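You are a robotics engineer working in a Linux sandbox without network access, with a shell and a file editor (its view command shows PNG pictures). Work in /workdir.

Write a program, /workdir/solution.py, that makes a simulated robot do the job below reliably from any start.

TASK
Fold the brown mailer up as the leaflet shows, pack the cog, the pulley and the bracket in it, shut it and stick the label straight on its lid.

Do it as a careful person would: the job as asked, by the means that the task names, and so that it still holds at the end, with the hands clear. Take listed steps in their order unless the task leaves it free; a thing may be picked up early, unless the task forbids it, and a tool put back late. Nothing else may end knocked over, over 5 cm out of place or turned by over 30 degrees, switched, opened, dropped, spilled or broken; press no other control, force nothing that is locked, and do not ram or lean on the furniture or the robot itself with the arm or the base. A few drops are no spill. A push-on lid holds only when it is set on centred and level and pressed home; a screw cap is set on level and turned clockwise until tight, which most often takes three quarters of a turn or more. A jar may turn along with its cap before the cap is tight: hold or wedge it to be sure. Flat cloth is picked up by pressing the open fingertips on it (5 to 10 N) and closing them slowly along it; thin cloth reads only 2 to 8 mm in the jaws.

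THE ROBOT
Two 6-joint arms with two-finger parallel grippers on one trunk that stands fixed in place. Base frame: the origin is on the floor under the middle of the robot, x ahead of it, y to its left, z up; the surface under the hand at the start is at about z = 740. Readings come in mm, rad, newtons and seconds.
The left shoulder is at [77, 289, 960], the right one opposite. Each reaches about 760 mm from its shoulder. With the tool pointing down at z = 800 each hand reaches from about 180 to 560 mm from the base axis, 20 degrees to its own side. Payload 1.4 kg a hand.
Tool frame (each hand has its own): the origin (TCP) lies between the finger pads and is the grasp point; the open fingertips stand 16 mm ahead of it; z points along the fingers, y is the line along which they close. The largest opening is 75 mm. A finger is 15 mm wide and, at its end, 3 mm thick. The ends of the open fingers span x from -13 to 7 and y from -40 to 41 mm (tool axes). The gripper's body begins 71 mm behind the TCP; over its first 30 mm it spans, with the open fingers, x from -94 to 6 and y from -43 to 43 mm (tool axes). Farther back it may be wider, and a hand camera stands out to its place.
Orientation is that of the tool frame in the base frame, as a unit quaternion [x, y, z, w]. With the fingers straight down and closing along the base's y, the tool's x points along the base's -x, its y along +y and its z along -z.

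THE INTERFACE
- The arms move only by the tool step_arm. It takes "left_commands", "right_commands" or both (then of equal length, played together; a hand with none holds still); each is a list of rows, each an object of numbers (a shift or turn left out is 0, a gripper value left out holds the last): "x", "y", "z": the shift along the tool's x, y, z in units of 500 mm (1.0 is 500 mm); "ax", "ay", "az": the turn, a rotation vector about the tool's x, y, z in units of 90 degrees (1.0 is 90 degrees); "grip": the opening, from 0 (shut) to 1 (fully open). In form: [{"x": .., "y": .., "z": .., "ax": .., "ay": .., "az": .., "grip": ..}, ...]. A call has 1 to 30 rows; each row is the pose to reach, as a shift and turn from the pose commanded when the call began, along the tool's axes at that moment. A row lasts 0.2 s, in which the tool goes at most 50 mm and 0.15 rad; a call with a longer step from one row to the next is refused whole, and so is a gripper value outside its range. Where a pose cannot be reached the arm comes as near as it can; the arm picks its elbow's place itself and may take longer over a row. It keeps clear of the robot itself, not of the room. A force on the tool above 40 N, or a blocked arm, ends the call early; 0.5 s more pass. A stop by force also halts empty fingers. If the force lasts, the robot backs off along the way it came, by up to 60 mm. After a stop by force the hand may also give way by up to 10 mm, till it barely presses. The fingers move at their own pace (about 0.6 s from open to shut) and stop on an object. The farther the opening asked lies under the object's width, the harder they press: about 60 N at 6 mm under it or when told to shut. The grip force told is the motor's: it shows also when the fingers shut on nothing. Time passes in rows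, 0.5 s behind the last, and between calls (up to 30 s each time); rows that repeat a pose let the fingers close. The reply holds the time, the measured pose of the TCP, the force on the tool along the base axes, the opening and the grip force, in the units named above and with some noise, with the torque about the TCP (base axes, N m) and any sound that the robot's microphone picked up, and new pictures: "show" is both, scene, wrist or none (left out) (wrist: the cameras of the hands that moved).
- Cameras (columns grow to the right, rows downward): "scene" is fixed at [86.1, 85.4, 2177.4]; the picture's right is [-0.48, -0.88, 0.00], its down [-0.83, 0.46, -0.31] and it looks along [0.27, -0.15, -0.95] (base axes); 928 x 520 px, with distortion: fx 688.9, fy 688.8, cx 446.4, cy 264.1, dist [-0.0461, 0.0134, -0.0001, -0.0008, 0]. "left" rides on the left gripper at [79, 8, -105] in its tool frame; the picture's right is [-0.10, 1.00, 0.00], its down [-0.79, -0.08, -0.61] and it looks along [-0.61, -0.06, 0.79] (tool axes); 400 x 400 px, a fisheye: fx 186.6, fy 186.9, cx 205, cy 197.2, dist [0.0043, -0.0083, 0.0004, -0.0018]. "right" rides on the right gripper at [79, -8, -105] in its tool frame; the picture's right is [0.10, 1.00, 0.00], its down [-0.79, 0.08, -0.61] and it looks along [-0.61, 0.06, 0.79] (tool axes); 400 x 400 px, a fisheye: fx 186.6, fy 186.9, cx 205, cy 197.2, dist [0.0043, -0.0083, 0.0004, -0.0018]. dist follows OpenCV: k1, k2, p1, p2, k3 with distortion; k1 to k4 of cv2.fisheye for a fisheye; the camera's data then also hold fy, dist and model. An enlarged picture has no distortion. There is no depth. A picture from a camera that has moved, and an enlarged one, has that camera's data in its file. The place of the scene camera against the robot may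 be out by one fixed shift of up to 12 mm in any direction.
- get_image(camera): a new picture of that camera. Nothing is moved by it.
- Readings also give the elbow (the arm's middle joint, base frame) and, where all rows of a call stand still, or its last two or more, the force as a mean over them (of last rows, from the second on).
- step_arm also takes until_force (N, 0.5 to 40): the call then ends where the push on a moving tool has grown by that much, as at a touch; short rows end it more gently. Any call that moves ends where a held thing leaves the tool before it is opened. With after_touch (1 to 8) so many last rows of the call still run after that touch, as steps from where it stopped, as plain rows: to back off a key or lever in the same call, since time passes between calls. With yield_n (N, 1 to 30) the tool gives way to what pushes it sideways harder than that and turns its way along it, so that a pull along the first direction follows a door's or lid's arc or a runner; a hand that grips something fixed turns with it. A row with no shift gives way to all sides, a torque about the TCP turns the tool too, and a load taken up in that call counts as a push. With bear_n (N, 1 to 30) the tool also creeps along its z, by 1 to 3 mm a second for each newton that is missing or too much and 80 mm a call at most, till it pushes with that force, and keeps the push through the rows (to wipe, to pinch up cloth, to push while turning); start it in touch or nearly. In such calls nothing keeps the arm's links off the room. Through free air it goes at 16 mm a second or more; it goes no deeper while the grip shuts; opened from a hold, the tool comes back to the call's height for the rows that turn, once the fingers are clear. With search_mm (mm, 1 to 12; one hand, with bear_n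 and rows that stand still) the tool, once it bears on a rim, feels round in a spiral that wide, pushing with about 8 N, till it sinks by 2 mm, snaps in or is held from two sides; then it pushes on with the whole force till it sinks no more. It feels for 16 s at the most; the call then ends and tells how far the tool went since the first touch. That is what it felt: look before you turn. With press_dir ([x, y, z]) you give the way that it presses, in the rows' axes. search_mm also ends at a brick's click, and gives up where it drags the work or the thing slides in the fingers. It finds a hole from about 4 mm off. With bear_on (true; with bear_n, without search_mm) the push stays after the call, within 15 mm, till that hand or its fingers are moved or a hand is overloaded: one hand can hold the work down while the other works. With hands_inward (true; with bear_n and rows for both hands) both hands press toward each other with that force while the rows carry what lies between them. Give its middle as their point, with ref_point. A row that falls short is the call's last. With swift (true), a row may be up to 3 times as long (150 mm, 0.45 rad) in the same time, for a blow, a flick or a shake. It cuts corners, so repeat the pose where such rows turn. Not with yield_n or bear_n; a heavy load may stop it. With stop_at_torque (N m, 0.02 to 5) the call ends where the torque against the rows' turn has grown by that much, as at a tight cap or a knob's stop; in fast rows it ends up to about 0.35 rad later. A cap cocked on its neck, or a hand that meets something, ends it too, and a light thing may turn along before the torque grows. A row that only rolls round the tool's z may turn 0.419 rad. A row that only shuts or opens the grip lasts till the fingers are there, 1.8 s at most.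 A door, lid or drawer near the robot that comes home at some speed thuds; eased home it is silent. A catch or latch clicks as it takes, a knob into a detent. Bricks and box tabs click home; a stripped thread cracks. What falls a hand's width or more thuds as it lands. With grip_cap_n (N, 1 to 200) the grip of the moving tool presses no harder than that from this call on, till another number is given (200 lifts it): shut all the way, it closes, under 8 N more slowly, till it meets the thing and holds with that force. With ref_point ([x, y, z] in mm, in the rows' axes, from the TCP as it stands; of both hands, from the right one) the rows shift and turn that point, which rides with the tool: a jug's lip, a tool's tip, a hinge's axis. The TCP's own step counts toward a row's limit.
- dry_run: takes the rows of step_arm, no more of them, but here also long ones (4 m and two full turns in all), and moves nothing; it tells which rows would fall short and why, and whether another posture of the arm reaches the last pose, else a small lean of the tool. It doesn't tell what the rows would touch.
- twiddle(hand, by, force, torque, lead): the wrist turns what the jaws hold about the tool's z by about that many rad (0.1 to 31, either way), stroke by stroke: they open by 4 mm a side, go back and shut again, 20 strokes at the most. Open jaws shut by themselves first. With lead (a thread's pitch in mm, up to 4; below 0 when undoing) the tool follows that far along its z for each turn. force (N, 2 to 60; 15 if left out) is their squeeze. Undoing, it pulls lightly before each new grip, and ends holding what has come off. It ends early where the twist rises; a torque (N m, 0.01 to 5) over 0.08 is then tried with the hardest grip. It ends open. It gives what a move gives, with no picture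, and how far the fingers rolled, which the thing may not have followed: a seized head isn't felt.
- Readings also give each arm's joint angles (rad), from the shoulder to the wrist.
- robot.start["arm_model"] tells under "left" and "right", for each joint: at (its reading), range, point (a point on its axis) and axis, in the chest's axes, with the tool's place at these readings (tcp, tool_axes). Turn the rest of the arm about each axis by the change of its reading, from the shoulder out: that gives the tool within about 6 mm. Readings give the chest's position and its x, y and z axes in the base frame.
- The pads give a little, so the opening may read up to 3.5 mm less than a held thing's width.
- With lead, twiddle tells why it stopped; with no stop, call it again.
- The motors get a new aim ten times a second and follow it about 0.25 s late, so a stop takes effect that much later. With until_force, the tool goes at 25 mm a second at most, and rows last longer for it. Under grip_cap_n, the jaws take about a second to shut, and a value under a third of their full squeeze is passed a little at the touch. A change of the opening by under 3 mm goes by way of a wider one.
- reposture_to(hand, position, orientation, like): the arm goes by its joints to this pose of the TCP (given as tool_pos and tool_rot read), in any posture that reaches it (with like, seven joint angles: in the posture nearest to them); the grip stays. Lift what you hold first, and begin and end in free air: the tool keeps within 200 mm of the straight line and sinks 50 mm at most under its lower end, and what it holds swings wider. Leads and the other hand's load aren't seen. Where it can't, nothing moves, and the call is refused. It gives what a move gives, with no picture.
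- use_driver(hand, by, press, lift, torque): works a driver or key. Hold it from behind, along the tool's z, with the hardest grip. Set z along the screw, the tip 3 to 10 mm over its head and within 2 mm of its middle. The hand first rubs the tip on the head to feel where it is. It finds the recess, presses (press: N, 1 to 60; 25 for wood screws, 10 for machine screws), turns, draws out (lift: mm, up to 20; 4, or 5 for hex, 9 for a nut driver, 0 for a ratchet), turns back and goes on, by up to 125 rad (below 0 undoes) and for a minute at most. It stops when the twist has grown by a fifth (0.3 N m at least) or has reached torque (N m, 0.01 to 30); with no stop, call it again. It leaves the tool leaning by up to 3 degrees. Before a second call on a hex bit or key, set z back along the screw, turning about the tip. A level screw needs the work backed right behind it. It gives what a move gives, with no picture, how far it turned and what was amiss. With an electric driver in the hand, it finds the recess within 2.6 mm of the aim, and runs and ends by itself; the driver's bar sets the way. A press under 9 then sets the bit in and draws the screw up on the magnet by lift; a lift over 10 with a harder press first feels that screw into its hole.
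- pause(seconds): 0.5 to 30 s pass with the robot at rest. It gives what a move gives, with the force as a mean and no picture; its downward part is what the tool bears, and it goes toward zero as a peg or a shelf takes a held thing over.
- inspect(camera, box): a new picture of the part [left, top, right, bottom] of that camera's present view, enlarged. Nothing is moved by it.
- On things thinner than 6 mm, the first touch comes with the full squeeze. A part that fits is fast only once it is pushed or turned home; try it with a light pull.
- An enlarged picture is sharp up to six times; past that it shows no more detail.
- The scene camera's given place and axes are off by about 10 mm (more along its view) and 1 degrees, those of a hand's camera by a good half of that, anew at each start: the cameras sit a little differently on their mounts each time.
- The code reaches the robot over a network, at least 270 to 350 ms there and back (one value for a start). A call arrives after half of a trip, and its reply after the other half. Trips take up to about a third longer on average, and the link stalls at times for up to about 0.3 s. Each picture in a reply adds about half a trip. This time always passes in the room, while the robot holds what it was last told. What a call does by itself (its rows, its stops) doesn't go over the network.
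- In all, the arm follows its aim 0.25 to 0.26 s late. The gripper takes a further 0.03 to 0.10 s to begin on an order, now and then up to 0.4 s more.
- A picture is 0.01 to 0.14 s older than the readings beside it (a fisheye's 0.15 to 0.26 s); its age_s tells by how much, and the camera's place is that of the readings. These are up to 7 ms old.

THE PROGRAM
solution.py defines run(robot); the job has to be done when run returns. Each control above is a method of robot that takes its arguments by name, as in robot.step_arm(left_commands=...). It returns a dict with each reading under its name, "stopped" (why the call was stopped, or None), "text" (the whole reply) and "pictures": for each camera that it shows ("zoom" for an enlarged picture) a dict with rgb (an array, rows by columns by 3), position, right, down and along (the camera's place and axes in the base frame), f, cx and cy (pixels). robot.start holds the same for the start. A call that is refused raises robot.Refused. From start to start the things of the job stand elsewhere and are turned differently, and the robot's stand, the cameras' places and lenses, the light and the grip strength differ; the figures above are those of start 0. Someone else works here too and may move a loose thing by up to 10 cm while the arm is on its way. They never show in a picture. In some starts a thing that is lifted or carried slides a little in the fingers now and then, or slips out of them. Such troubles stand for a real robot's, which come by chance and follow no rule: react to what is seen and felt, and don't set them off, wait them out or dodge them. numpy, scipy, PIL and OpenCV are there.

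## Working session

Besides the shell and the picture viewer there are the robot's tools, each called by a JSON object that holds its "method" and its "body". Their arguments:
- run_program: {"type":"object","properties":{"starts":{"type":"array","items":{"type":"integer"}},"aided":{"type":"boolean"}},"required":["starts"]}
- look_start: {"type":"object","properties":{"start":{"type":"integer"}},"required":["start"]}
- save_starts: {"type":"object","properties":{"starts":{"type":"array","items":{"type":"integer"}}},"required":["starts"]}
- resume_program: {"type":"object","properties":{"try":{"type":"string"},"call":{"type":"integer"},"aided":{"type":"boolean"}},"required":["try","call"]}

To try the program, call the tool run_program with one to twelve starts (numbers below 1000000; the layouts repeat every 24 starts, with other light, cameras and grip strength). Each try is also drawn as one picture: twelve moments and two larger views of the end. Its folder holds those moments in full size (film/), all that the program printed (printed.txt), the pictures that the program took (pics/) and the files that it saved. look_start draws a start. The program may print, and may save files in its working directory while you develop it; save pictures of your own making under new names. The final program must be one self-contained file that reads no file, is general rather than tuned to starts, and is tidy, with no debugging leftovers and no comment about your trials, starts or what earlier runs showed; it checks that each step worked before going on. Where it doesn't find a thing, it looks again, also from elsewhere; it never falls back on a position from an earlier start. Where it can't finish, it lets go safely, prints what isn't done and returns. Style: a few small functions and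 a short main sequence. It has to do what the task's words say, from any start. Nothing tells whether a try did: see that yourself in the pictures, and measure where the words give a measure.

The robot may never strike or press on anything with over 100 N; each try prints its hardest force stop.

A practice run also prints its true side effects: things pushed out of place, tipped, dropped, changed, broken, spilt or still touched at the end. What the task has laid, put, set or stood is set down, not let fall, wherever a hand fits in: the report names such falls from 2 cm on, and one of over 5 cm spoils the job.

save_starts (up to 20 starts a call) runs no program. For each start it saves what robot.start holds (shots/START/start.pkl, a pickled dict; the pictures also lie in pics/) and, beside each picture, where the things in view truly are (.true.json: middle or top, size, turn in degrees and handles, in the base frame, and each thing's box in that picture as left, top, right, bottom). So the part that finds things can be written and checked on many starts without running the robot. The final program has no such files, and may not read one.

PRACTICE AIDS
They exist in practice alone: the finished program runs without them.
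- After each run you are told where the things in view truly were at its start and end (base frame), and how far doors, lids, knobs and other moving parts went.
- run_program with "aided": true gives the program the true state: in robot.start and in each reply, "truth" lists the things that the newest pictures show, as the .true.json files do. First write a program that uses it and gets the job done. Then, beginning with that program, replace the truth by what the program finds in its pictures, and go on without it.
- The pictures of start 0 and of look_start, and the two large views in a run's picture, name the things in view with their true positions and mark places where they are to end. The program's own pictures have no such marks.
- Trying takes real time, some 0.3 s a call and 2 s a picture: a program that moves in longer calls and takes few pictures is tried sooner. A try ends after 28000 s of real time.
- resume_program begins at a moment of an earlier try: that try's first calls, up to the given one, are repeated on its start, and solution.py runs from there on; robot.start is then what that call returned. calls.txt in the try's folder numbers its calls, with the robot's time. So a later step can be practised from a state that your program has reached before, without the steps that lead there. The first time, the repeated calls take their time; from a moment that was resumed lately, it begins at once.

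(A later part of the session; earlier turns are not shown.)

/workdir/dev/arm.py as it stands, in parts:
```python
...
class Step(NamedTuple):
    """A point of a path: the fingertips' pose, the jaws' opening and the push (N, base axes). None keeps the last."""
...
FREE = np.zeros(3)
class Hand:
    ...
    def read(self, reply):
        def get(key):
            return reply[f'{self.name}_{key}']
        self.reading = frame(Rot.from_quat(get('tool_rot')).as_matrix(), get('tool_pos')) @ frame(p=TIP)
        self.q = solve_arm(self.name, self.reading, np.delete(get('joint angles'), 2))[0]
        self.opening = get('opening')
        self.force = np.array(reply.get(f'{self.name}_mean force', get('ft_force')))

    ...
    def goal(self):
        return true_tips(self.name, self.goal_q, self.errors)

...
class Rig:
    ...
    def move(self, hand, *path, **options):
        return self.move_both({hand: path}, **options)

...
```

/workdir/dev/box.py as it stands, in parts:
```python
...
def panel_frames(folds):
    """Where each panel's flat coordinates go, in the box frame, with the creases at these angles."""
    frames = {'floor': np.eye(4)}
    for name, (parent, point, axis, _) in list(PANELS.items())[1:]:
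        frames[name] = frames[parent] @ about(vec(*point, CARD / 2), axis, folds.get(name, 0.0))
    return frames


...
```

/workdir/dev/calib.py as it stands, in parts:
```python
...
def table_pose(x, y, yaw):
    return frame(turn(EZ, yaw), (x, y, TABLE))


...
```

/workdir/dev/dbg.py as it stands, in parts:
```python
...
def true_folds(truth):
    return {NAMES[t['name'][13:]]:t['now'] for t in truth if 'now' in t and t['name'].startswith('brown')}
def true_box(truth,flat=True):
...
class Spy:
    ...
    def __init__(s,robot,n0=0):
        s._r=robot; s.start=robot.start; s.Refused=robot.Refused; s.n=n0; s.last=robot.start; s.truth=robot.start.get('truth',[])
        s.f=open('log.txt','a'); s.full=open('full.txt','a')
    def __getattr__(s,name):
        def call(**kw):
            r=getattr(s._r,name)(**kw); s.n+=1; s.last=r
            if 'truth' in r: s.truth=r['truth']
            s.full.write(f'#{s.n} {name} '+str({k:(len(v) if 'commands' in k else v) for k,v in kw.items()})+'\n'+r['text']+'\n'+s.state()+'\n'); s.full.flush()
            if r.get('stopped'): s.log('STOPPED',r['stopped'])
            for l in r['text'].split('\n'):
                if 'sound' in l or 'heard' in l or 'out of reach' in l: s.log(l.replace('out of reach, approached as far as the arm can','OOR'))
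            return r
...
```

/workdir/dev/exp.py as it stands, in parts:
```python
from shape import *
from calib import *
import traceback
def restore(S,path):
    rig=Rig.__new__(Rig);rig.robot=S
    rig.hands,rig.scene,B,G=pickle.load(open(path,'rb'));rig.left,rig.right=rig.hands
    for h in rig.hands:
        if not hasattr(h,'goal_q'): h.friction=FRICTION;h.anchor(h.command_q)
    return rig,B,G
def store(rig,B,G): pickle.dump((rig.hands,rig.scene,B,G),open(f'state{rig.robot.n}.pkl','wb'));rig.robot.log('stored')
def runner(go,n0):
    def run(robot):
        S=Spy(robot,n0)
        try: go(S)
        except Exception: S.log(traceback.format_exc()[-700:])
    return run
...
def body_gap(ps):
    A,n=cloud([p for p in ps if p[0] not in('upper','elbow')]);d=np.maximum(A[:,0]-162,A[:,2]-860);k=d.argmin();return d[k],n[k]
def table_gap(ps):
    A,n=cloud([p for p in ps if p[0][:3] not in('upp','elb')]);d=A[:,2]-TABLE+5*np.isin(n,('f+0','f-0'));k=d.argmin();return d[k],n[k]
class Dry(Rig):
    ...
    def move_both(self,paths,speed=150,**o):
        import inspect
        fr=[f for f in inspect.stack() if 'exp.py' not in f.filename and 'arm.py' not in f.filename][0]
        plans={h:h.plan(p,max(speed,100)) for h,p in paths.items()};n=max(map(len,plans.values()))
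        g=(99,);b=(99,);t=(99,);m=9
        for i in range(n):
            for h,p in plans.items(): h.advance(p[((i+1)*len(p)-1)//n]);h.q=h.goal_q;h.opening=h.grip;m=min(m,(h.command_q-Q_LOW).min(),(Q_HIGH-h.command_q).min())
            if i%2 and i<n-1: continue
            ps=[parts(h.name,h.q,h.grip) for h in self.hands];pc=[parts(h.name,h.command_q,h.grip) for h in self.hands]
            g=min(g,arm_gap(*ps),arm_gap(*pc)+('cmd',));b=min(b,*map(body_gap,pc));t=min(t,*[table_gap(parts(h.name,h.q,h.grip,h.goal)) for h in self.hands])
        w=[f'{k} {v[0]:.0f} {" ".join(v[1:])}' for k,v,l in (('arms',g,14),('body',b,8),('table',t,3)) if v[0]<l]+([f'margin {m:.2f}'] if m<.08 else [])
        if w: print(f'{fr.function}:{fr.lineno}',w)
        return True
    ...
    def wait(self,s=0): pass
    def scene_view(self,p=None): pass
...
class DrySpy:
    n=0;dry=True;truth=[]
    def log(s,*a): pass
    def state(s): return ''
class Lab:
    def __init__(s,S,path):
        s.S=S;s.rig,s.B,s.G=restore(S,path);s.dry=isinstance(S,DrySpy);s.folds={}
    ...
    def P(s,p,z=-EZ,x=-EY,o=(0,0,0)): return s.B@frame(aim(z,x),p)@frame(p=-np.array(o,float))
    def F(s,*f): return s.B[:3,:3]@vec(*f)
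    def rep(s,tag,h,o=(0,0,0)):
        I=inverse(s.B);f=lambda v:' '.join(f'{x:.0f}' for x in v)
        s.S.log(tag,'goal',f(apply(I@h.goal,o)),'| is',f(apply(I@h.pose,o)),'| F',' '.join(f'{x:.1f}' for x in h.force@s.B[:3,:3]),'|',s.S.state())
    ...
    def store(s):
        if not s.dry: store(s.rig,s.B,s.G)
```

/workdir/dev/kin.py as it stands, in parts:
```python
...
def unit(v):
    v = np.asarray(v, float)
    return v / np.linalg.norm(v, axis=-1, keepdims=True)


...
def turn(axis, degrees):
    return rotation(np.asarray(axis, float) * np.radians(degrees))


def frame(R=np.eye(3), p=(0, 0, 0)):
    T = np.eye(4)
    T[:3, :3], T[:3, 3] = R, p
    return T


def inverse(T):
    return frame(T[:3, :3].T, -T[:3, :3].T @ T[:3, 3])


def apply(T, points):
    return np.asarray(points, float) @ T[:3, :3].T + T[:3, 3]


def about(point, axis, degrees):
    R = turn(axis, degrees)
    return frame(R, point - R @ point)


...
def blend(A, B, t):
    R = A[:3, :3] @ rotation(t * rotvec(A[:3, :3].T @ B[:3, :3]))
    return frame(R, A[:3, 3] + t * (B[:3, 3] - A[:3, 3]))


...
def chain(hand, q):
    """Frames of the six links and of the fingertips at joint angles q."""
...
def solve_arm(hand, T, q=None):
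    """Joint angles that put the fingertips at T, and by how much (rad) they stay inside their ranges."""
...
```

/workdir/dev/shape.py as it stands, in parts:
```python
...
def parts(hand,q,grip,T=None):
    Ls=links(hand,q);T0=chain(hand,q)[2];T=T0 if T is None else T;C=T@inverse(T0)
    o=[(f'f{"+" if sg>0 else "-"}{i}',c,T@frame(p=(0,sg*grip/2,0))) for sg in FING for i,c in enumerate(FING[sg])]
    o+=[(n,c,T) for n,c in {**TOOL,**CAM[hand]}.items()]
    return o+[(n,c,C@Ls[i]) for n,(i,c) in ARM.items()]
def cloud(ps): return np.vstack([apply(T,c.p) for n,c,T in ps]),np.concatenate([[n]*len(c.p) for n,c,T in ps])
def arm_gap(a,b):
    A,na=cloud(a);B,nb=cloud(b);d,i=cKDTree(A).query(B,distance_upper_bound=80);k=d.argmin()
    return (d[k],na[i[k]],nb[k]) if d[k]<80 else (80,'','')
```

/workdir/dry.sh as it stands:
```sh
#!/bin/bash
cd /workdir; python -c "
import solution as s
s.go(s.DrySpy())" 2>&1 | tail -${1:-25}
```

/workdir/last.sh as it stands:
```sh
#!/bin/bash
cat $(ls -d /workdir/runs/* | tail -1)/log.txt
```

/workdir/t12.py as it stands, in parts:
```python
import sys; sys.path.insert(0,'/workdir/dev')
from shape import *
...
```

{"method": "resume_program", "body": {"try": "018_start14", "call": 376, "aided": true}}

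```text
start 14: the program ran to its end; ended at 429 s after 25 calls; force stops 0; side effects: post box is still touched; picture: runs/020_start14/film.png
truly, at the start (base frame, mm): brown mailer middle [342.0, 29.0, 741.0], turned -108.0 degrees; cog middle [511.0, 156.0, 748.0], turned -55.0 degrees; brown mailer inside top [346.0, 28.0, 743.0], turned -108.0 degrees; pulley middle [432.0, 298.0, 748.0], turned 138.0 degrees; bracket middle [541.0, 264.0, 748.0], turned -125.0 degrees; label middle [510.0, -414.0, 815.0], turned -96.0 degrees; brown mailer right outer wall middle [302.0, -92.0, 741.0], turned to -0.0 degrees (shut 90.0, open 0.0); brown mailer right wall top middle [290.0, -127.0, 741.0], turned to -0.0 degrees (shut 90.0, open 0.0); brown mailer right inner wall middle [279.0, -162.0, 741.0], turned to -0.0 degrees (shut 90.0, open 0.0); brown mailer right back ear middle [387.0, -104.0, 741.0], turned to 0.0 degrees (shut 90.0, open 0.0); brown mailer right front ear middle [227.0, -51.0, 741.0], turned to -0.0 degrees (shut 90.0, open 0.0); brown mailer back wall middle [424.0, 2.0, 741.0], turned to -0.0 degrees (shut 90.0, open 0.0); brown mailer right lid wing middle [469.0, -126.0, 741.0], turned to 0.0 degrees (shut 90.0, open 0.0); brown mailer front wall middle [262.0, 56.0, 741.0], turned to 0.0 degrees (shut 90.0, open 0.0); brown mailer lid middle [503.0, -24.0, 741.0], turned to -0.0 degrees (shut 90.0, open 0.0); brown mailer left back ear middle [458.0, 110.0, 741.0], turned to 0.0 degrees (shut 90.0, open 0.0)
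truly, at the end (base frame, mm): brown mailer middle [397.0, -23.0, 741.0], turned -99.0 degrees; cog middle [511.0, 156.0, 748.0], turned -55.0 degrees; brown mailer inside top [401.0, -23.0, 743.0], turned -99.0 degrees; pulley middle [432.0, 298.0, 748.0], turned 138.0 degrees; bracket middle [541.0, 264.0, 748.0], turned -125.0 degrees; label middle [510.0, -414.0, 815.0], turned -96.0 degrees; brown mailer right inner wall middle [366.0, -219.0, 753.0], turned to 21.4 degrees (shut 90.0, open 0.0); brown mailer left outer wall middle [416.0, 103.0, 742.0], turned to 0.5 degrees (shut 90.0, open 0.0); brown mailer right wall top middle [371.0, -186.0, 742.0], turned to -0.8 degrees (shut 90.0, open 0.0); brown mailer left back ear middle [497.0, 76.0, 742.0], turned to 1.0 degrees (shut 90.0, open 0.0); brown mailer left front ear middle [331.0, 102.0, 742.0], turned to 0.3 degrees (shut 90.0, open 0.0); brown mailer back wall middle [481.0, -36.0, 741.0], turned to 0.0 degrees (shut 90.0, open 0.0); brown mailer front wall middle [312.0, -10.0, 742.0], turned to 0.0 degrees (shut 90.0, open 0.0); brown mailer left wall top middle [422.0, 140.0, 742.0], turned to 0.0 degrees (shut 90.0, open 0.0); brown mailer right outer wall middle [377.0, -149.0, 742.0], turned to 0.1 degrees (shut 90.0, open 0.0); brown mailer left inner wall middle [427.0, 176.0, 742.0], turned to -0.0 degrees (shut 90.0, open 0.0)
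truly, parts that move: brown mailer right outer wall turns from 90 (shut) to 0 (open) degrees: -0 at the start, -0.1 to 2.6 on the way, 0.1 at the end; brown mailer right wall top turns from 90 (shut) to 0 (open) degrees: -0 at the start, -0.8 to 14.8 on the way, -0.8 at the end; brown mailer right inner wall turns from 90 (shut) to 0 (open) degrees: -0 at the start, -0.2 to 48.1 on the way, 21.4 at the end; brown mailer right back ear turns from 90 (shut) to 0 (open) degrees: 0 at the start, 0 to 0 on the way, 0 at the end; brown mailer right front ear turns from 90 (shut) to 0 (open) degrees: -0 at the start, -0 to -0 on the way, 0 at the end; brown mailer back wall turns from 90 (shut) to 0 (open) degrees: -0 at the start, -0 to -0 on the way, 0 at the end; brown mailer right lid wing turns from 90 (shut) to 0 (open) degrees: 0 at the start, 0 to 0 on the way, 0 at the end; brown mailer front wall turns from 90 (shut) to 0 (open) degrees: 0 at the start, 0 to 0 on the way, 0 at the end
```

```bash
cd /workdir; ./last.sh | sed 's/box.*t0//'
```

```text
#379 push goal 235 0 -0 | is 233 -1 -1 | F 8.9 -0.3 1.4 |  LBE=1
#381 a5 goal 235 0 6 | is 233 -2 5 | F 8.4 -0.5 -0.6 |  LBE=1 RO=3
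#383 a10 goal 234 0 12 | is 232 -1 13 | F 7.8 -0.1 0.3 |  LBE=1 RI=3 RO=2 RT=4
#385 a15 goal 233 0 18 | is 231 -1 18 | F 7.8 -0.5 0.8 |  LBE=1 RI=8 RT=8
#387 a20 goal 231 0 24 | is 229 -1 24 | F 7.9 -0.3 1.2 |  LBE=1 RI=10 RT=10
#389 a25 goal 229 0 30 | is 227 -1 30 | F 7.7 -0.6 1.4 |  LBE=1 RI=13 RT=12
#391 a30 goal 226 0 36 | is 225 -1 33 | F 7.7 -0.3 1.6 |  LBE=1 RI=14 RT=14
#393 a40 goal 219 0 46 | is 219 -1 43 | F 7.1 -0.6 3.2 |  LBE=1 RI=23 RT=15
#395 a50 goal 210 0 54 | is 211 -1 52 | F 5.5 -0.7 3.1 |  LBE=1 RI=34 RT=14
#397 a60 goal 200 0 61 | is 201 -1 59 | F 4.8 -0.3 4.4 |  LBE=1 RI=48 RT=11
#398 free goal 258 -0 34 | is 259 -1 35 | F -0.4 -0.5 0.6 |  LBE=1 RI=22 RT=-1
#399  LBE=1 RI=22 RT=-1
#400  LBE=1 RI=21 RT=-1
#401  LBE=1 RI=21 RT=-1
#401 stored
```

```bash
cd /workdir; cat > solution.py <<'E'
import sys; sys.path.insert(0,'/workdir/dev')
from exp import *
def go(S):
    lab=Lab(S,'/workdir/runs/020_start14/state401.pkl');rig=lab.rig;L,R=rig.hands;P,F,rep=lab.P,lab.F,lab.rep
    o=vec(0,0,0)
    def side(a,r,tilt=10,o=o,c=93.2):
        a=np.radians(a);t=np.radians(tilt)
        return P((c+r*np.cos(a),0,r*np.sin(a)),(-np.sin(t),0,-np.cos(t)),-EY,o)
    rig.move(R,Step(side(15,160,40),0),side(3,150,60),side(3,125,60));rig.move(L,Step(push=F(0,0,-22)))
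    rig.move(R,side(20,115,60),side(35,95,60),side(45,62,65),speed=60);rep('in',R)
    now=45
    for top in (60,90,90,110,125,140):
        rig.move(R,*[side(a,62,65) for a in np.linspace(now,top,6)],speed=60);rig.wait();rep(f'top {top}',R,o)
        if top==90: rig.wait(10);rep('held',R,o)
        now=max(top-65,22)
        rig.move(R,*[side(a,62,72 if a<40 else 65) for a in np.linspace(top,now,6)],speed=60);rep(f' back',R,o)
        rig.wait(10);S.log(S.state())
    for t in (30,30,30):
        rig.wait(t);S.log(S.state())
    lab.store()
run=runner(go,401)
E
./dry.sh
```

```text
(no output)
```

{"method": "resume_program", "body": {"try": "020_start14", "call": 401, "aided": true}}

```text
start 14: the program ran to its end; ended at 658 s after 32 calls; force stops 0; side effects: post box is still touched; picture: runs/021_start14/film.png
truly, at the start (base frame, mm): brown mailer middle [342.0, 29.0, 741.0], turned -108.0 degrees; cog middle [511.0, 156.0, 748.0], turned -55.0 degrees; brown mailer inside top [346.0, 28.0, 743.0], turned -108.0 degrees; pulley middle [432.0, 298.0, 748.0], turned 138.0 degrees; bracket middle [541.0, 264.0, 748.0], turned -125.0 degrees; label middle [510.0, -414.0, 815.0], turned -96.0 degrees; brown mailer right outer wall middle [302.0, -92.0, 741.0], turned to -0.0 degrees (shut 90.0, open 0.0); brown mailer right wall top middle [290.0, -127.0, 741.0], turned to -0.0 degrees (shut 90.0, open 0.0); brown mailer right inner wall middle [279.0, -162.0, 741.0], turned to -0.0 degrees (shut 90.0, open 0.0); brown mailer right back ear middle [387.0, -104.0, 741.0], turned to 0.0 degrees (shut 90.0, open 0.0); brown mailer right front ear middle [227.0, -51.0, 741.0], turned to -0.0 degrees (shut 90.0, open 0.0); brown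 mailer back wall middle [424.0, 2.0, 741.0], turned to -0.0 degrees (shut 90.0, open 0.0); brown mailer right lid wing middle [469.0, -126.0, 741.0], turned to 0.0 degrees (shut 90.0, open 0.0); brown mailer front wall middle [262.0, 56.0, 741.0], turned to 0.0 degrees (shut 90.0, open 0.0); brown mailer lid middle [503.0, -24.0, 741.0], turned to -0.0 degrees (shut 90.0, open 0.0); brown mailer left back ear middle [458.0, 110.0, 741.0], turned to 0.0 degrees (shut 90.0, open 0.0)
truly, at the end (base frame, mm): brown mailer middle [397.0, -23.0, 741.0], turned -99.0 degrees; cog middle [511.0, 156.0, 748.0], turned -55.0 degrees; brown mailer inside top [401.0, -23.0, 743.0], turned -99.0 degrees; pulley middle [432.0, 298.0, 748.0], turned 138.0 degrees; bracket middle [541.0, 264.0, 748.0], turned -125.0 degrees; label middle [510.0, -414.0, 815.0], turned -97.0 degrees; brown mailer right wall top middle [380.0, -130.0, 811.0], turned to 0.5 degrees (shut 90.0, open 0.0); brown mailer right outer wall middle [381.0, -122.0, 775.0], turned to 77.5 degrees (shut 90.0, open 0.0); brown mailer right inner wall middle [381.0, -125.0, 847.0], turned to 22.5 degrees (shut 90.0, open 0.0); brown mailer left outer wall middle [416.0, 103.0, 742.0], turned to 0.3 degrees (shut 90.0, open 0.0); brown mailer left back ear middle [497.0, 76.0, 742.0], turned to 0.8 degrees (shut 90.0, open 0.0); brown mailer left front ear middle [331.0, 102.0, 742.0], turned to 0.2 degrees (shut 90.0, open 0.0); brown mailer back wall middle [481.0, -36.0, 741.0], turned to 0.0 degrees (shut 90.0, open 0.0); brown mailer front wall middle [313.0, -9.0, 742.0], turned to 0.0 degrees (shut 90.0, open 0.0); brown mailer right back ear middle [462.0, -147.0, 742.0], turned to 0.0 degrees (shut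 90.0, open 0.0); brown mailer left wall top middle [422.0, 140.0, 742.0], turned to -0.0 degrees (shut 90.0, open 0.0)
truly, parts that move: brown mailer right outer wall turns from 90 (shut) to 0 (open) degrees: -0 at the start, -0.1 to 139.6 on the way, 77.5 at the end; brown mailer right wall top turns from 90 (shut) to 0 (open) degrees: -0 at the start, -0.8 to 14.8 on the way, 0.5 at the end; brown mailer right inner wall turns from 90 (shut) to 0 (open) degrees: -0 at the start, -0.2 to 48.1 on the way, 22.5 at the end; brown mailer right back ear turns from 90 (shut) to 0 (open) degrees: 0 at the start, 0 to 0.1 on the way, 0 at the end; brown mailer right front ear turns from 90 (shut) to 0 (open) degrees: -0 at the start, -0 to -0 on the way, 0 at the end; brown mailer back wall turns from 90 (shut) to 0 (open) degrees: -0 at the start, -0 to -0 on the way, 0 at the end; brown mailer right lid wing turns from 90 (shut) to 0 (open) degrees: 0 at the start, 0 to 0 on the way, 0 at the end; brown mailer front wall turns from 90 (shut) to 0 (open) degrees: 0 at the start, 0 to 0 on the way, 0 at the end
```

```bash
cd /workdir; ./last.sh | sed 's/box.*t0//'
```

```text
#404 in goal 137 -0 44 | is 143 1 53 | F 5.1 -0.4 5.5 |  LBE=1 RI=23 RO=48 RT=1
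#406 top 60 goal 124 0 54 | is 124 1 66 | F 2.9 1.3 2.7 |  LBE=1 RI=23 RO=66 RT=1
#407  back goal 151 0 23 | is 152 0 23 | F -0.9 -2.1 1.8 |  LBE=1 RI=23 RO=32 RT=1
#408  LBE=1 RI=23 RO=32 RT=1
#410 top 90 goal 93 0 62 | is 97 -0 59 | F 1.6 0.8 -1.0 |  LBE=1 RI=23 RO=88 RT=1
#411 held goal 93 0 62 | is 96 -1 59 | F 1.2 0.8 -1.0 |  LBE=1 RI=23 RO=89 RT=1
#412  back goal 149 0 26 | is 150 0 25 | F 0.1 -0.5 0.3 |  LBE=1 RI=23 RO=49 RT=1
#413  LBE=1 RI=23 RO=49 RT=1
#415 top 90 goal 93 0 62 | is 94 -1 61 | F 1.4 1.0 -0.5 |  LBE=1 RI=23 RO=90 RT=1
#416 held goal 93 0 62 | is 94 -1 61 | F 1.0 0.8 -0.8 |  LBE=1 RI=23 RO=91 RT=1
#417  back goal 149 0 26 | is 149 -0 26 | F -0.8 -1.2 2.5 |  LBE=1 RI=23 RO=51 RT=1
#418  LBE=1 RI=23 RO=51 RT=1
#420 top 110 goal 72 0 58 | is 74 -1 56 | F 1.1 0.1 0.6 |  LBE=1 RI=23 RO=110 RT=1
#421  back goal 137 -0 44 | is 138 0 43 | F -0.8 -1.1 1.3 |  LBE=1 RI=23 RO=58 RT=1
#422  LBE=1 RI=23 RO=58 RT=1
#424 top 125 goal 58 -0 51 | is 58 -0 51 | F 1.2 -0.0 0.5 |  LBE=1 RI=23 RO=126 RT=1
#425  back goal 124 -0 54 | is 124 1 53 | F 0.1 -1.1 1.9 |  LBE=1 RI=23 RO=68 RT=1
#426  LBE=1 RI=23 RO=68 RT=1
#428 top 140 goal 46 -0 40 | is 48 -1 41 | F 3.3 -1.3 2.3 |  LBE=1 RI=23 RO=140 RT=1
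#429  back goal 109 -0 60 | is 110 0 59 | F -1.3 -2.5 0.5 |  LBE=1 RI=23 RO=78 RT=1
#430  LBE=1 RI=23 RO=78 RT=1
#431  LBE=1 RI=22 RO=78
#432  LBE=1 RI=22 RO=78
#433  LBE=1 RI=22 RO=78
#433 stored
```

```bash
cd /workdir; cat > dev/design.py <<'E'
from exp import *
def axes(az,pitch=0,bank=0): return turn(EZ,az)@turn(EY,pitch)@turn(EX,bank)@np.diag([1.,-1,-1])
def pose(s,p,ang,o=(0,0,0)):
    T=frame(axes(*ang),p)@frame(p=-np.array(o,float))
    return T if s>0 else np.diag([-1.,1,1,1])@T@np.diag([1.,-1,1,1])
def poly_dist(P,poly):
    a=poly;d=np.roll(poly,-1,0)-a;w=P[:,None]-a;t=np.clip((w*d).sum(2)/np.maximum((d*d).sum(1),1e-9),0,1)
    dist=np.linalg.norm(w-t[...,None]*d,axis=2).min(1)
    cr=((a[:,1]>P[:,None,1])!=(a[:,1]+d[:,1]>P[:,None,1]))&(w[...,0]<d[:,0]*w[...,1]/np.where(d[:,1]==0,1e-9,d[:,1]))
    return np.where(cr.sum(1)%2==1,0,dist)
def panel_gaps(ps,B,folds,touch=()):
    A,n=cloud([p for p in ps if p[0] not in('upper','elbow')]);A=apply(inverse(B),A);Fr=panel_frames(folds);out=[]
    tip=np.isin(n,('f+0','f-0'));fing=np.char.startswith(n,'f+')|np.char.startswith(n,'f-')
    for k,p in PANELS.items():
        Q=apply(inverse(Fr[k]),A);Q[:,2]-=CARD/2;lo,hi=p[3].min(0)-30,p[3].max(0)+30
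        m=(np.abs(Q[:,2])<30)&np.all((Q[:,:2]>lo)&(Q[:,:2]<hi),1)
        if k in touch: m&=~tip
        if k+'!' in touch: m&=~fing
        if abs(Fr[k][2,2]-1)<1e-3 and abs(Fr[k][2,3])<1: continue
        if not m.any(): continue
        d=np.hypot(poly_dist(Q[m,:2],p[3]),Q[m,2])-CARD/2+(8 if k in touch else 0);i=d.argmin();out.append((d[i],f'{n[m][i]}~{k}'))
    return out
def check(B,Tl,gl,Tr,gr,folds,touch=(),touchl=()):
    out=[];pp=[]
    for h,T,g,t in (('left',Tl,gl,touchl),('right',Tr,gr,touch)):
        if T is None: continue
        q,m=solve_arm(h,B@T)
        if m==-1: return [(-100-np.linalg.norm((chain(h,q)[2]-B@T)[:3,3]),h[0]+':unreach')],[]
        ps=parts(h,q,g);pp.append(ps);b=body_gap(ps);tb=table_gap(ps)
        j=np.argmin(np.r_[np.minimum(q-Q_LOW,Q_HIGH-q),q[2]-.3])
        out+=[(m*100,f'{h[0]}:J{j+1}'),(b[0],f'{h[0]}:{b[1]}~robot'),(tb[0]+(15 if tb[1][-1] in '01' and tb[0]>2 else 0),f'{h[0]}:{tb[1]}~table')]+[(d,h[0]+':'+n) for d,n in panel_gaps(ps,B,folds,t)]
    if len(pp)==2: g=arm_gap(*pp);out.append((g[0]-12,f'arms:{g[1]}/{g[2]}'))
    return sorted(out),pp
def show(out,n=4): return ', '.join(f'{k} {d:.0f}' for d,k in out[:n])
def render(B,pp,folds,az,el,size=330,scale=.6,c=(0,20,90),extra=()):
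    Rv=turn(EX,-90+el)@turn(EZ,-az);im=np.full((size,size,3),235,np.uint8);zb=np.full((size,size),-1e9);I=inverse(B)
    def poly(V,col):
        W=(V-vec(*c))@Rv.T;nn=sum(np.cross(W[i]-W[0],W[i+1]-W[0]) for i in range(1,len(W)-1));l=np.linalg.norm(nn)
        if l<1e-6: return
        nn/=l;px=np.c_[size/2+W[:,0]*scale,size/2-W[:,1]*scale];m=np.zeros((size,size),np.uint8);cv2.fillPoly(m,[np.int32(px)],1)
        if len(V)>3: cv2.polylines(m,[np.int32(px)],True,2)
        v,u=np.nonzero(m);z=np.clip(W[0,2]-(nn[0]*((u-size/2)/scale-W[0,0])+nn[1]*((size/2-v)/scale-W[0,1]))/(nn[2] if abs(nn[2])>1e-3 else 1e-3),W[:,2].min(),W[:,2].max())
        k=z>zb[v,u];zb[v[k],u[k]]=z[k];im[v[k],u[k]]=np.outer(np.where(m[v[k],u[k]]==2,.3,.5+.5*abs(nn@unit((.3,.5,.8)))),col)
    Fr=panel_frames(folds)
    for k,p in PANELS.items(): poly(apply(Fr[k],np.c_[p[3],np.full(len(p[3]),1.4)]),(90,160,220))
    for ps,col in zip(pp,((230,150,120),(130,200,130))):
        for n,cv,T in ps:
            V=apply(I@T,cv.v)
            for t in cv.tri: poly(V[t],col if n!='cam' else (60,60,230))
    return im
def search(fn,x0,sig,iters=150,cap=18,seed=0):
    rng=np.random.default_rng(seed);x0=vec(*x0);sig=vec(*sig)
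    def cost(x):
        c=0.3*np.sum(((x-x0)/np.maximum(sig,1e-9))**2)
        for k in fn(x): c+=sum(max(0,cap-d)**2 for d,_ in check(*k)[0])/10
        return c
    x=x0.copy();best=cost(x)
    for i in range(iters):
        y=x+sig*rng.normal(size=len(x))*(rng.random(len(x))<.5)*rng.choice([1,.5,.2]);c=cost(y)
        if c<best: x,best=y,c
    x=x.round();print('x',x,'cost',round(best,1));report(fn(x));return x
def report(keys,out=None,views=((20,35),)):
    ims=[]
    for k in keys:
        o,pp=check(*k);print('  ',show(o))
        if out: ims.append(np.vstack([render(k[0],pp,k[5],*v) for v in views]))
    if out: cv2.imwrite(out,np.hstack(ims))
def arc(c,r,a,u,v=EZ): return vec(*c)+r*(np.cos(np.radians(a))*np.asarray(u)+np.sin(np.radians(a))*np.asarray(v))
E
cat > t14.py <<'E'
import sys; sys.path.insert(0,'dev')
from design import *
def back1(x):
    X,la,lp,hx,hy,pit,k=x;B=table_pose(X,0,-90)
    for a in (0,20,45,75):
        T=about(vec(0,51.5,1.4),EX,a)@frame(p=(92,208.5,0))@frame(turn(EX,-a*(1-k/100)))@pose(1,(0,0,0),(-20,pit,-6),(0,-37.5,0))
        yield B,pose(-1,(hx,hy,3),(la,lp,0)),0,T,75,{'back':a},('right wing','lid','tuck')
x=search(back1,(350,-40,25,0,-10,0,50),(15,30,10,10,10,0,15))
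def back2(x):
    X,a0,p0,b0,a1,p1,b1=x;B=table_pose(X,0,-90)
    for a in (35,65,100,130,162):
        t=(a-35)/127
        T=blend(pose(1,arc((62,51.5,0),190,a-1,EY),(a0,p0,b0)),pose(1,arc((62,51.5,0),190,a-1,EY),(a1,p1,b1)),t)
        yield B,pose(-1,(205,0,3),(0,30,0)),70,T,0,{'back':a},('tuck',)
y=search(back2,(350,0,50,0,0,40,0),(0,30,20,20,30,20,20))
report([*back1(x)][::3]+[*back2(y)][::2],'v/d.png')
E
time python t14.py
```

```text
x [312. -35.  50.  19. -20.   0.  64.] cost 6.5
   l:cam~table 3, r:f-0~table 20, r:J4 20, l:cam~robot 30
   l:cam~table 3, r:f+0~back 21, r:f-1~tuck 22, r:f-1~lid 23
   l:cam~table 3, r:f-1~tuck 19, r:f-1~lid 22, r:f-1~right wing 24
   l:cam~table 3, r:f-1~tuck 15, arms:body/f+2 18, r:f-1~lid 20
x [350. -34.  30.  -1.  38.  20. -26.] cost 26.2
   r:f+0~lid 14, r:f-1~tuck 15, l:f-0~table 20, r:f+0~right wing 27
   r:f-1~tuck 7, r:f+0~lid 16, l:f-0~table 20, r:f+0~right wing 27
   r:f+1~tuck 10, r:f-0~lid 17, l:f+2~left wing 17, r:J4 18
   l:f-2~left wing 15, r:f-0~lid 15, l:f-0~table 20, r:J4 22
   r:f-0~lid 13, l:f-0~table 20, r:f-1~tuck 26, r:f-0~right wing 27
   l:cam~table 3, r:f-0~table 20, r:J4 20, l:cam~robot 30
   l:cam~table 3, r:f-1~tuck 15, arms:body/f+2 18, r:f-1~lid 20
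   r:f+0~lid 14, r:f-1~tuck 15, l:f-0~table 20, r:f+0~right wing 27
   r:f+1~tuck 10, r:f-0~lid 17, l:f+2~left wing 17, r:J4 18
   r:f-0~lid 13, l:f-0~table 20, r:f-1~tuck 26, r:f-0~right wing 27
real	0m31.140s
user	0m30.042s
sys	0m0.298s
```

View /workdir/v/d.png

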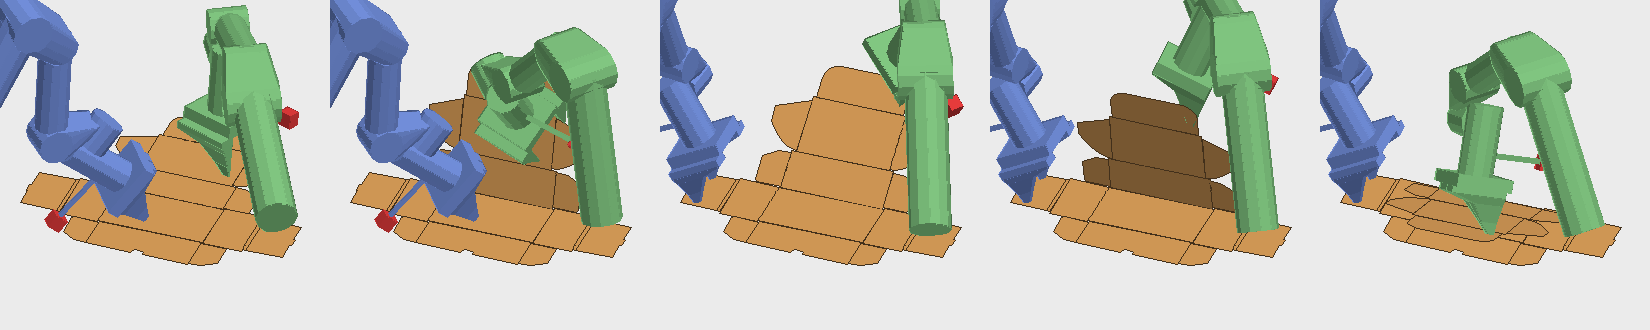

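```bash
cd /workdir; cat > dev/fold.py <<'E'
from calib import *

# ---------------------------------------------------------------- handling the mailer
def posture(point, heading, pitch=0.0, bank=0.0, finger=0.0):
    """A pose of the right hand: camera toward heading, leaning that way by pitch and to the right of it by bank.
    The point lies between the fingertips, or as far as `finger` says to the left of that."""
    axes = turn(EZ, heading) @ turn(EY, pitch) @ turn(EX, bank) @ np.diag([1.0, -1, -1])
    return frame(axes, point) @ frame(p=(0, finger, 0))


def arc(centre, radius, degrees, start, toward=EZ):
    return vec(*centre) + radius * (np.cos(np.radians(degrees)) * start + np.sin(np.radians(degrees)) * toward)


def sweep(first, last, step=10.0):
    return np.linspace(first, last, int(abs(last - first) / step) + 2)


class Mailer:
    def __init__(self, rig, pose):
        self.rig, self.pose, self.folds = rig, pose, {}

    def path(self, hand, steps):
        """Steps given for the right hand in the box frame, as this hand has to take them."""
        flip = np.diag([-hand.side, 1, 1, 1])
        steps = [step if isinstance(step, Step) else Step(step) for step in steps]
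        return [Step(None if pose is None else self.pose @ flip @ pose @ np.diag([1, -hand.side, 1, 1]), grip,
                     None if push is None else (self.pose @ flip)[:3, :3] @ vec(*push)) for pose, grip, push in steps]

    def move(self, hand, *steps, **options):
        return self.rig.move(hand, *self.path(hand, steps), **options)

    def move_both(self, paths, **options):
        return self.rig.move_both({hand: self.path(hand, steps) for hand, steps in paths.items()}, **options)

    def press(self, hand, pose, grip, force, height=25):
        self.move(hand, Step(frame(p=height * EZ) @ pose, grip))
        self.move(hand, pose, Step(push=-force * EZ), speed=60)

    def release(self, hand, height=40):
        self.rig.move(hand, Step(push=FREE), frame(p=height * EZ) @ hand.goal, speed=100)
E
python - <<'E'
s=open('/workdir/dev/exp.py').read()
s=s.replace("from calib import *","from fold import *").replace("'arm.py' not in f.filename]","'arm.py' not in f.filename and f.function not in ('move','move_both','press','release')]")
s+='''
class LabBox(Mailer):
    def __init__(s,S,path):
        s.S=S;s.rig,s.pose,s.G=restore(S,path);s.dry=isinstance(S,DrySpy);s.folds={}
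        if isinstance(s.G,tuple): s.G,s.folds=s.G
        if s.dry: s.rig.__class__=Dry
    def rep(s,tag,h,finger=0):
        I=np.diag([-h.side,1,1,1])@inverse(s.pose);f=lambda v:' '.join(f'{x:.0f}' for x in v);o=(0,finger*h.side,0)
        s.S.log(tag,f(apply(I@h.goal,o)),'|',f(apply(I@h.pose,o)),'| F',' '.join(f'{x:.1f}' for x in I[:3,:3]@h.force),'|',s.S.changes())
    def look(s,c=(0,0,0),r=130,tag='look'):
        if s.dry: return
        v=s.rig.scene_view(apply(s.pose,vec(*c)+r*np.array([(-1,-1,0),(1,1,0),(-1,1,0),(1,-1,0)])))
        s.pose=s.G@true_box(s.S.truth,False);s.folds.update(s.S.folds);s.S.log(tag,s.S.changes());return v
    def store(s):
        if not s.dry: store(s.rig,s.pose,(s.G,s.folds))
'''
s=s.replace("    def state(s): return ''\n","    def state(s): return ''\n    changes=state\n")
open('/workdir/dev/exp.py','w').write(s)
d=open('/workdir/dev/dbg.py').read()
d=d.replace("if 'truth' in r: s.truth=r['truth']","if 'truth' in r: s.truth=r['truth'];s.folds.update(true_folds(s.truth))").replace("        s.f=open(","        s.folds={};s.told={}\n        s.f=open(")
d=d.replace("    def log(s,*a):","""    def changes(s):
        m=[t for t in s.truth if t['name']=='brown mailer']
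        ab=lambda k:''.join(w[0] for w in k.split()).upper() if ' ' in k else k
        now={ab(k):v for k,v in s.folds.items()}
        if m: now.update(X=m[0]['centre'][0],Y=m[0]['centre'][1],Z=m[0]['centre'][2]-741,yaw=m[0]['yaw'],tilt=m[0]['tilt'])
        ch={k:v for k,v in now.items() if abs(v-s.told.get(k,0))>1.2};s.told.update(ch)
        return ' '.join(f'{k}={v:.0f}' for k,v in sorted(ch.items()))
    def log(s,*a):""")
open('/workdir/dev/dbg.py','w').write(d)
E
python - <<'E'
import json
t=json.load(open('/workdir/shots/14/pics/000_scene.true.json'))
t=t if isinstance(t,list) else t.get('things',t)
for x in t[:7]:
    if 'mailer' in x['name']: print(x)
E
cat > solution.py <<'E'
import sys; sys.path.insert(0,'/workdir/dev')
from exp import *
def go(S):
    m=LabBox(S,'/workdir/runs/017_start14/state353.pkl');rig=m.rig;L,R=rig.hands;rep=m.rep
    m.release(L);m.move(R,posture((200,0,130),-20));m.look()
    hold=posture((0,0,2),-60)
    m.press(L,hold,70,8)
    m.pose=table_pose(335,0,-90);d=unit(m.pose[:3,3]-L.goal[:3,3])
    rig.move(L,Step(push=3.5*d-8*EZ));m.move(L,hold,speed=60);rep('drag',L);m.release(L);m.look()
    m.press(L,posture((-15,-15,2),-35,35),0,26);m.look()
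    def edge(a,out=0,up=0): return about(vec(0,51.5,1.4),EX,a)@frame(turn(EX,-.4*a),(92+.34*out,208.5+.94*out,up))@posture((0,0,0),-20,0,-6,37.5)
    m.move(R,edge(0,10,40),edge(0,8));m.move(R,Step(push=(0,0,-2)),edge(0),speed=40)
    f=vec(-2.5,-7.5,0)
    m.move_both({R:[Step(push=f-2*EZ)],L:[Step(push=(-1,3,-26))]},speed=40);rep('push',R,37.5)
    for a in (3,8,15,25,40,55,75):
        m.move(R,Step(edge(a),push=turn(EX,a-min(a,10))@f),speed=40);rep(f'a{a}',R,37.5)
    m.move(R,Step(edge(60),push=turn(EX,60)@f/2),Step(edge(45),push=turn(EX,45)@f/3),Step(edge(42,15),push=FREE),speed=60);m.look()
    m.store()
run=runner(go,353)
E
./dry.sh
```

```text
{'name': 'brown mailer', 'centre': [342.0, 29.0, 741.0], 'size': [186.0, 103.0, 3.0], 'yaw': -108.0, 'tilt': 0, 'foot_top_z': [740.0, 743.0], 'box': [385, 300, 491, 383]}
{'name': 'brown mailer inside', 'top': [346.0, 28.0, 743.0], 'size': [142.0, 76.0], 'yaw': -108.0}
{'name': 'brown mailer right outer wall', 'centre': [302.0, -92.0, 741.0], 'moves': 'turns', 'axis': [-0.95, 0.32, 0.0], 'pivot': [313.0, -59.0, 741.0], 'now': -0.0, 'shut_open': [90.0, 0.0], 'box': [479, 332, 530, 394]}
Traceback (most recent call last):
  File "<string>", line 3, in <module>
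    s.go(s.DrySpy())
    ~~~~^^^^^^^^^^^^
  File "/workdir/solution.py", line 12, in go
    m.move(R,edge(0,10,40),edge(0,8));m.move(R,Step(push=(0,0,-2)),edge(0),speed=40)
    ~~~~~~^^^^^^^^^^^^^^^^^^^^^^^^^^^
  File "/workdir/dev/fold.py", line 31, in move
    return self.rig.move(hand, *self.path(hand, steps), **options)
           ~~~~~~~~~~~~~^^^^^^^^^^^^^^^^^^^^^^^^^^^^^^^^^^^^^^^^^^
  File "/workdir/dev/arm.py", line 143, in move
    return self.move_both({hand: path}, **options)
           ~~~~~~~~~~~~~~^^^^^^^^^^^^^^^^^^^^^^^^^
  File "/workdir/dev/exp.py", line 28, in move_both
    plans={h:h.plan(p,max(speed,100)) for h,p in paths.items()};n=max(map(len,plans.values()))
             ~~~~~~^^^^^^^^^^^^^^^^^^
  File "/workdir/dev/arm.py", line 103, in plan
    raise Failed(f'the {self.name} arm cannot reach {np.round(to.pose[:3, 3])} {q.round(2)}')
arm.Failed: the right arm cannot reach [518. -83. 784.] [ 0.46  1.39  0.24  1.59  1.5  -0.76]
go:10 ['body -1 cam']
```

```bash
cd /workdir; sed -i 's/edge(0,10,40)/edge(0,0,18)/; s/posture((-15,-15,2),-35,35)/posture((-15,-15,2),-20,35)/; s/table_pose(335,0,-90)/table_pose(330,-20,-90)/' solution.py; ./dry.sh
```

```text
Traceback (most recent call last):
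  File "<string>", line 3, in <module>
    s.go(s.DrySpy())
    ~~~~^^^^^^^^^^^^
  File "/workdir/solution.py", line 12, in go
    m.move(R,edge(0,0,18),edge(0,8));m.move(R,Step(push=(0,0,-2)),edge(0),speed=40)
    ~~~~~~^^^^^^^^^^^^^^^^^^^^^^^^^^
  File "/workdir/dev/fold.py", line 31, in move
    return self.rig.move(hand, *self.path(hand, steps), **options)
           ~~~~~~~~~~~~~^^^^^^^^^^^^^^^^^^^^^^^^^^^^^^^^^^^^^^^^^^
  File "/workdir/dev/arm.py", line 143, in move
    return self.move_both({hand: path}, **options)
           ~~~~~~~~~~~~~~^^^^^^^^^^^^^^^^^^^^^^^^^
  File "/workdir/dev/exp.py", line 28, in move_both
    plans={h:h.plan(p,max(speed,100)) for h,p in paths.items()};n=max(map(len,plans.values()))
             ~~~~~~^^^^^^^^^^^^^^^^^^
  File "/workdir/dev/arm.py", line 103, in plan
    raise Failed(f'the {self.name} arm cannot reach {np.round(to.pose[:3, 3])} {q.round(2)}')
arm.Failed: the right arm cannot reach [503. -99. 762.] [ 0.46  1.46  0.24  1.54  1.49 -0.79]
```

```bash
cd /workdir; cat > t15.py <<'E'
import sys; sys.path.insert(0,'dev')
from design import *
for yaw,Y in ((-90,0),(-90,-40),(-105,0),(-120,0)):
  for pit in (0,15,30):
    r=[X for X in range(280,480,10) if all(solve_arm('right',table_pose(X,Y,yaw)@frame(p=(95,216,z))@posture((0,0,0),-20,pit,-6,37.5))[1]>.1 for z in (0,25))]
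    print(yaw,Y,pit,max(r,default=None),end=' | ')
  print()
E
python t15.py
```

```text
-90 0 0 300 | -90 0 15 350 | -90 0 30 400 | 
-90 -40 0 320 | -90 -40 15 370 | -90 -40 30 410 | 
-105 0 0 350 | -105 0 15 410 | -105 0 30 460 | 
-120 0 0 400 | -120 0 15 460 | -120 0 30 470 | 
```

```bash
cd /workdir; python - <<'E'
s=open('dev/fold.py').read()
s=s.replace("bank=0.0, finger=0.0):","bank=0.0, part=(0, 0, 0)):").replace("    The point lies between the fingertips, or as far as `finger` says to the left of that.","    This part of the hand (fingertip frame) lies at the point.").replace("frame(p=(0, finger, 0))","frame(p=-vec(*part))")
open('dev/fold.py','w').write(s)
s=open('dev/exp.py').read()
s=s.replace("def rep(s,tag,h,finger=0):","def rep(s,tag,h,part=(0,0,0)):").replace("o=(0,finger*h.side,0)","o=vec(*part)*(1,-h.side,1)")
open('dev/exp.py','w').write(s)
E
cat > solution.py <<'E'
import sys; sys.path.insert(0,'/workdir/dev')
from exp import *
def go(S):
    m=LabBox(S,'/workdir/runs/017_start14/state353.pkl');rig=m.rig;L,R=rig.hands;rep=m.rep
    m.release(L);m.move(R,posture((200,0,130),-20));m.look()
    hold=posture((0,0,2),-30,10)
    m.press(L,hold,70,8)
    m.pose=table_pose(370,0,-90);d=unit(m.pose[:3,3]-L.goal[:3,3])
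    rig.move(L,Step(push=3.5*d-8*EZ));m.move(L,hold,speed=60);rep('drag',L);m.release(L);m.look()
    m.press(L,posture((-15,-15,2),-20,35),0,26);m.look()
    o=(6,-37.5,0)
    def edge(a,out=0,up=0): return about(vec(0,51.5,1.4),EX,a)@frame(turn(EX,-.4*a),(94+.34*out,207.8+.94*out,up))@posture((0,0,0),-20,28,-8,o)
    m.move(R,edge(0,8,25),edge(0,8));m.move(R,Step(push=(0,0,-2)),edge(0),speed=40)
    f=vec(-2.8,-7.5,0)
    m.move_both({R:[Step(push=f-2*EZ)],L:[Step(push=(-1,3,-26))]},speed=40);rep('push',R,o)
    for a in (3,8,15,25,40,55,75):
        m.move(R,Step(edge(a),push=turn(EX,a-min(a,10))@f),speed=40);rep(f'a{a}',R,o)
    m.move(R,Step(edge(60),push=turn(EX,60)@f/2),Step(edge(45),push=turn(EX,45)@f/3),Step(edge(42,15),push=FREE),speed=60);m.look()
    m.store()
run=runner(go,353)
E
./dry.sh
```

```text
go:17 ['arms 13 j5 f+3']
go:17 ['arms 11 j5 f+3']
go:18 ['arms 10 j5 f+2']
```

```bash
cd /workdir; sed -i 's/posture((-15,-15,2),-20,35)/posture((-15,-15,2),-20,42)/' solution.py; ./dry.sh
```

```text
go:10 ['table 3 f+0']
go:13 ['table 3 f+0']
go:13 ['table 3 f+0']
go:15 ['table 3 f+0']
go:17 ['table 3 f+0']
go:17 ['table 3 f+0']
go:17 ['table 3 f+0']
go:17 ['table 3 f+0']
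go:17 ['table 3 f+0']
go:17 ['table 3 f+0']
go:17 ['table 3 f+0']
go:18 ['table 3 f+0']
```

{"method": "resume_program", "body": {"try": "017_start14", "call": 353, "aided": true}}

```text
start 14: the program ran to its end; ended at 369 s after 24 calls; force stops 0; side effects: post box is still touched; picture: runs/022_start14/film.png
truly, at the start (base frame, mm): brown mailer middle [342.0, 29.0, 741.0], turned -108.0 degrees; cog middle [511.0, 156.0, 748.0], turned -55.0 degrees; brown mailer inside top [346.0, 28.0, 743.0], turned -108.0 degrees; pulley middle [432.0, 298.0, 748.0], turned 138.0 degrees; bracket middle [541.0, 264.0, 748.0], turned -125.0 degrees; label middle [510.0, -414.0, 815.0], turned -96.0 degrees; brown mailer right outer wall middle [302.0, -92.0, 741.0], turned to -0.0 degrees (shut 90.0, open 0.0); brown mailer right wall top middle [290.0, -127.0, 741.0], turned to -0.0 degrees (shut 90.0, open 0.0); brown mailer right inner wall middle [279.0, -162.0, 741.0], turned to -0.0 degrees (shut 90.0, open 0.0); brown mailer right back ear middle [387.0, -104.0, 741.0], turned to 0.0 degrees (shut 90.0, open 0.0); brown mailer right front ear middle [227.0, -51.0, 741.0], turned to -0.0 degrees (shut 90.0, open 0.0); brown mailer back wall middle [424.0, 2.0, 741.0], turned to -0.0 degrees (shut 90.0, open 0.0); brown mailer right lid wing middle [469.0, -126.0, 741.0], turned to 0.0 degrees (shut 90.0, open 0.0); brown mailer front wall middle [262.0, 56.0, 741.0], turned to 0.0 degrees (shut 90.0, open 0.0); brown mailer lid middle [503.0, -24.0, 741.0], turned to -0.0 degrees (shut 90.0, open 0.0); brown mailer left back ear middle [458.0, 110.0, 741.0], turned to 0.0 degrees (shut 90.0, open 0.0)
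truly, at the end (base frame, mm): brown mailer middle [381.0, -14.0, 741.0], turned -98.0 degrees; cog middle [511.0, 156.0, 748.0], turned -55.0 degrees; brown mailer inside top [385.0, -15.0, 743.0], turned -98.0 degrees; pulley middle [432.0, 298.0, 748.0], turned 138.0 degrees; bracket middle [541.0, 264.0, 748.0], turned -125.0 degrees; label middle [510.0, -414.0, 815.0], turned -96.0 degrees; brown mailer front wall middle [297.0, -2.0, 742.0], turned to 0.1 degrees (shut 90.0, open 0.0); brown mailer back wall middle [466.0, -26.0, 741.0], turned to -0.0 degrees (shut 90.0, open 0.0); brown mailer right lid wing middle [533.0, -144.0, 742.0], turned to 0.1 degrees (shut 90.0, open 0.0); brown mailer right outer wall middle [363.0, -140.0, 741.0], turned to 0.0 degrees (shut 90.0, open 0.0); brown mailer right front ear middle [282.0, -114.0, 742.0], turned to 0.0 degrees (shut 90.0, open 0.0); brown mailer right back ear middle [448.0, -137.0, 742.0], turned to 0.1 degrees (shut 90.0, open 0.0); brown mailer left outer wall middle [399.0, 112.0, 741.0], turned to 0.0 degrees (shut 90.0, open 0.0); brown mailer left front ear middle [314.0, 109.0, 742.0], turned to 0.3 degrees (shut 90.0, open 0.0); brown mailer lid middle [549.0, -38.0, 741.0], turned to -0.0 degrees (shut 90.0, open 0.0); brown mailer left back ear middle [480.0, 86.0, 742.0], turned to 1.1 degrees (shut 90.0, open 0.0)
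truly, parts that move: brown mailer right outer wall turns from 90 (shut) to 0 (open) degrees: -0 at the start, -0 to -0 on the way, 0 at the end; brown mailer right wall top turns from 90 (shut) to 0 (open) degrees: -0 at the start, -0 to 0.1 on the way, 0 at the end; brown mailer right inner wall turns from 90 (shut) to 0 (open) degrees: -0 at the start, -0 to -0 on the way, -0 at the end; brown mailer right back ear turns from 90 (shut) to 0 (open) degrees: 0 at the start, 0 to 0.1 on the way, 0.1 at the end; brown mailer right front ear turns from 90 (shut) to 0 (open) degrees: -0 at the start, -0 to -0 on the way, 0 at the end; brown mailer back wall turns from 90 (shut) to 0 (open) degrees: -0 at the start, -0 to -0 on the way, -0 at the end; brown mailer right lid wing turns from 90 (shut) to 0 (open) degrees: 0 at the start, 0 to 0.2 on the way, 0.1 at the end; brown mailer front wall turns from 90 (shut) to 0 (open) degrees: 0 at the start, 0 to 0.1 on the way, 0.1 at the end
```

```bash
cd /workdir; ./last.sh
```

```text
#356 look X=396 Y=-22 yaw=-99
#360 drag 0 -0 2 | -2 2 2 | F -2.4 4.0 6.6 | X=381 Y=-14
#362 look 
#365 look 
#368 push 94 208 -0 | 92 202 -2 | F 2.9 4.2 0.9 | 
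#369 a3 94 208 8 | 79 174 2 | F 0.4 3.6 3.4 | 
#370 a8 94 206 22 | 80 146 3 | F -0.7 3.7 -1.6 | 
#371 a15 94 203 41 | 80 137 15 | F -1.0 1.1 0.1 | 
#372 a25 94 194 66 | 82 127 32 | F -1.1 3.3 -0.1 | 
#373 a40 94 172 101 | 88 108 56 | F -0.7 3.1 -0.2 | 
#374 a55 94 142 129 | 93 85 76 | F 0.4 0.1 -0.9 | 
#375 a75 94 93 152 | 98 50 96 | F -0.2 2.0 -0.3 | 
#377 look 
#377 stored
```

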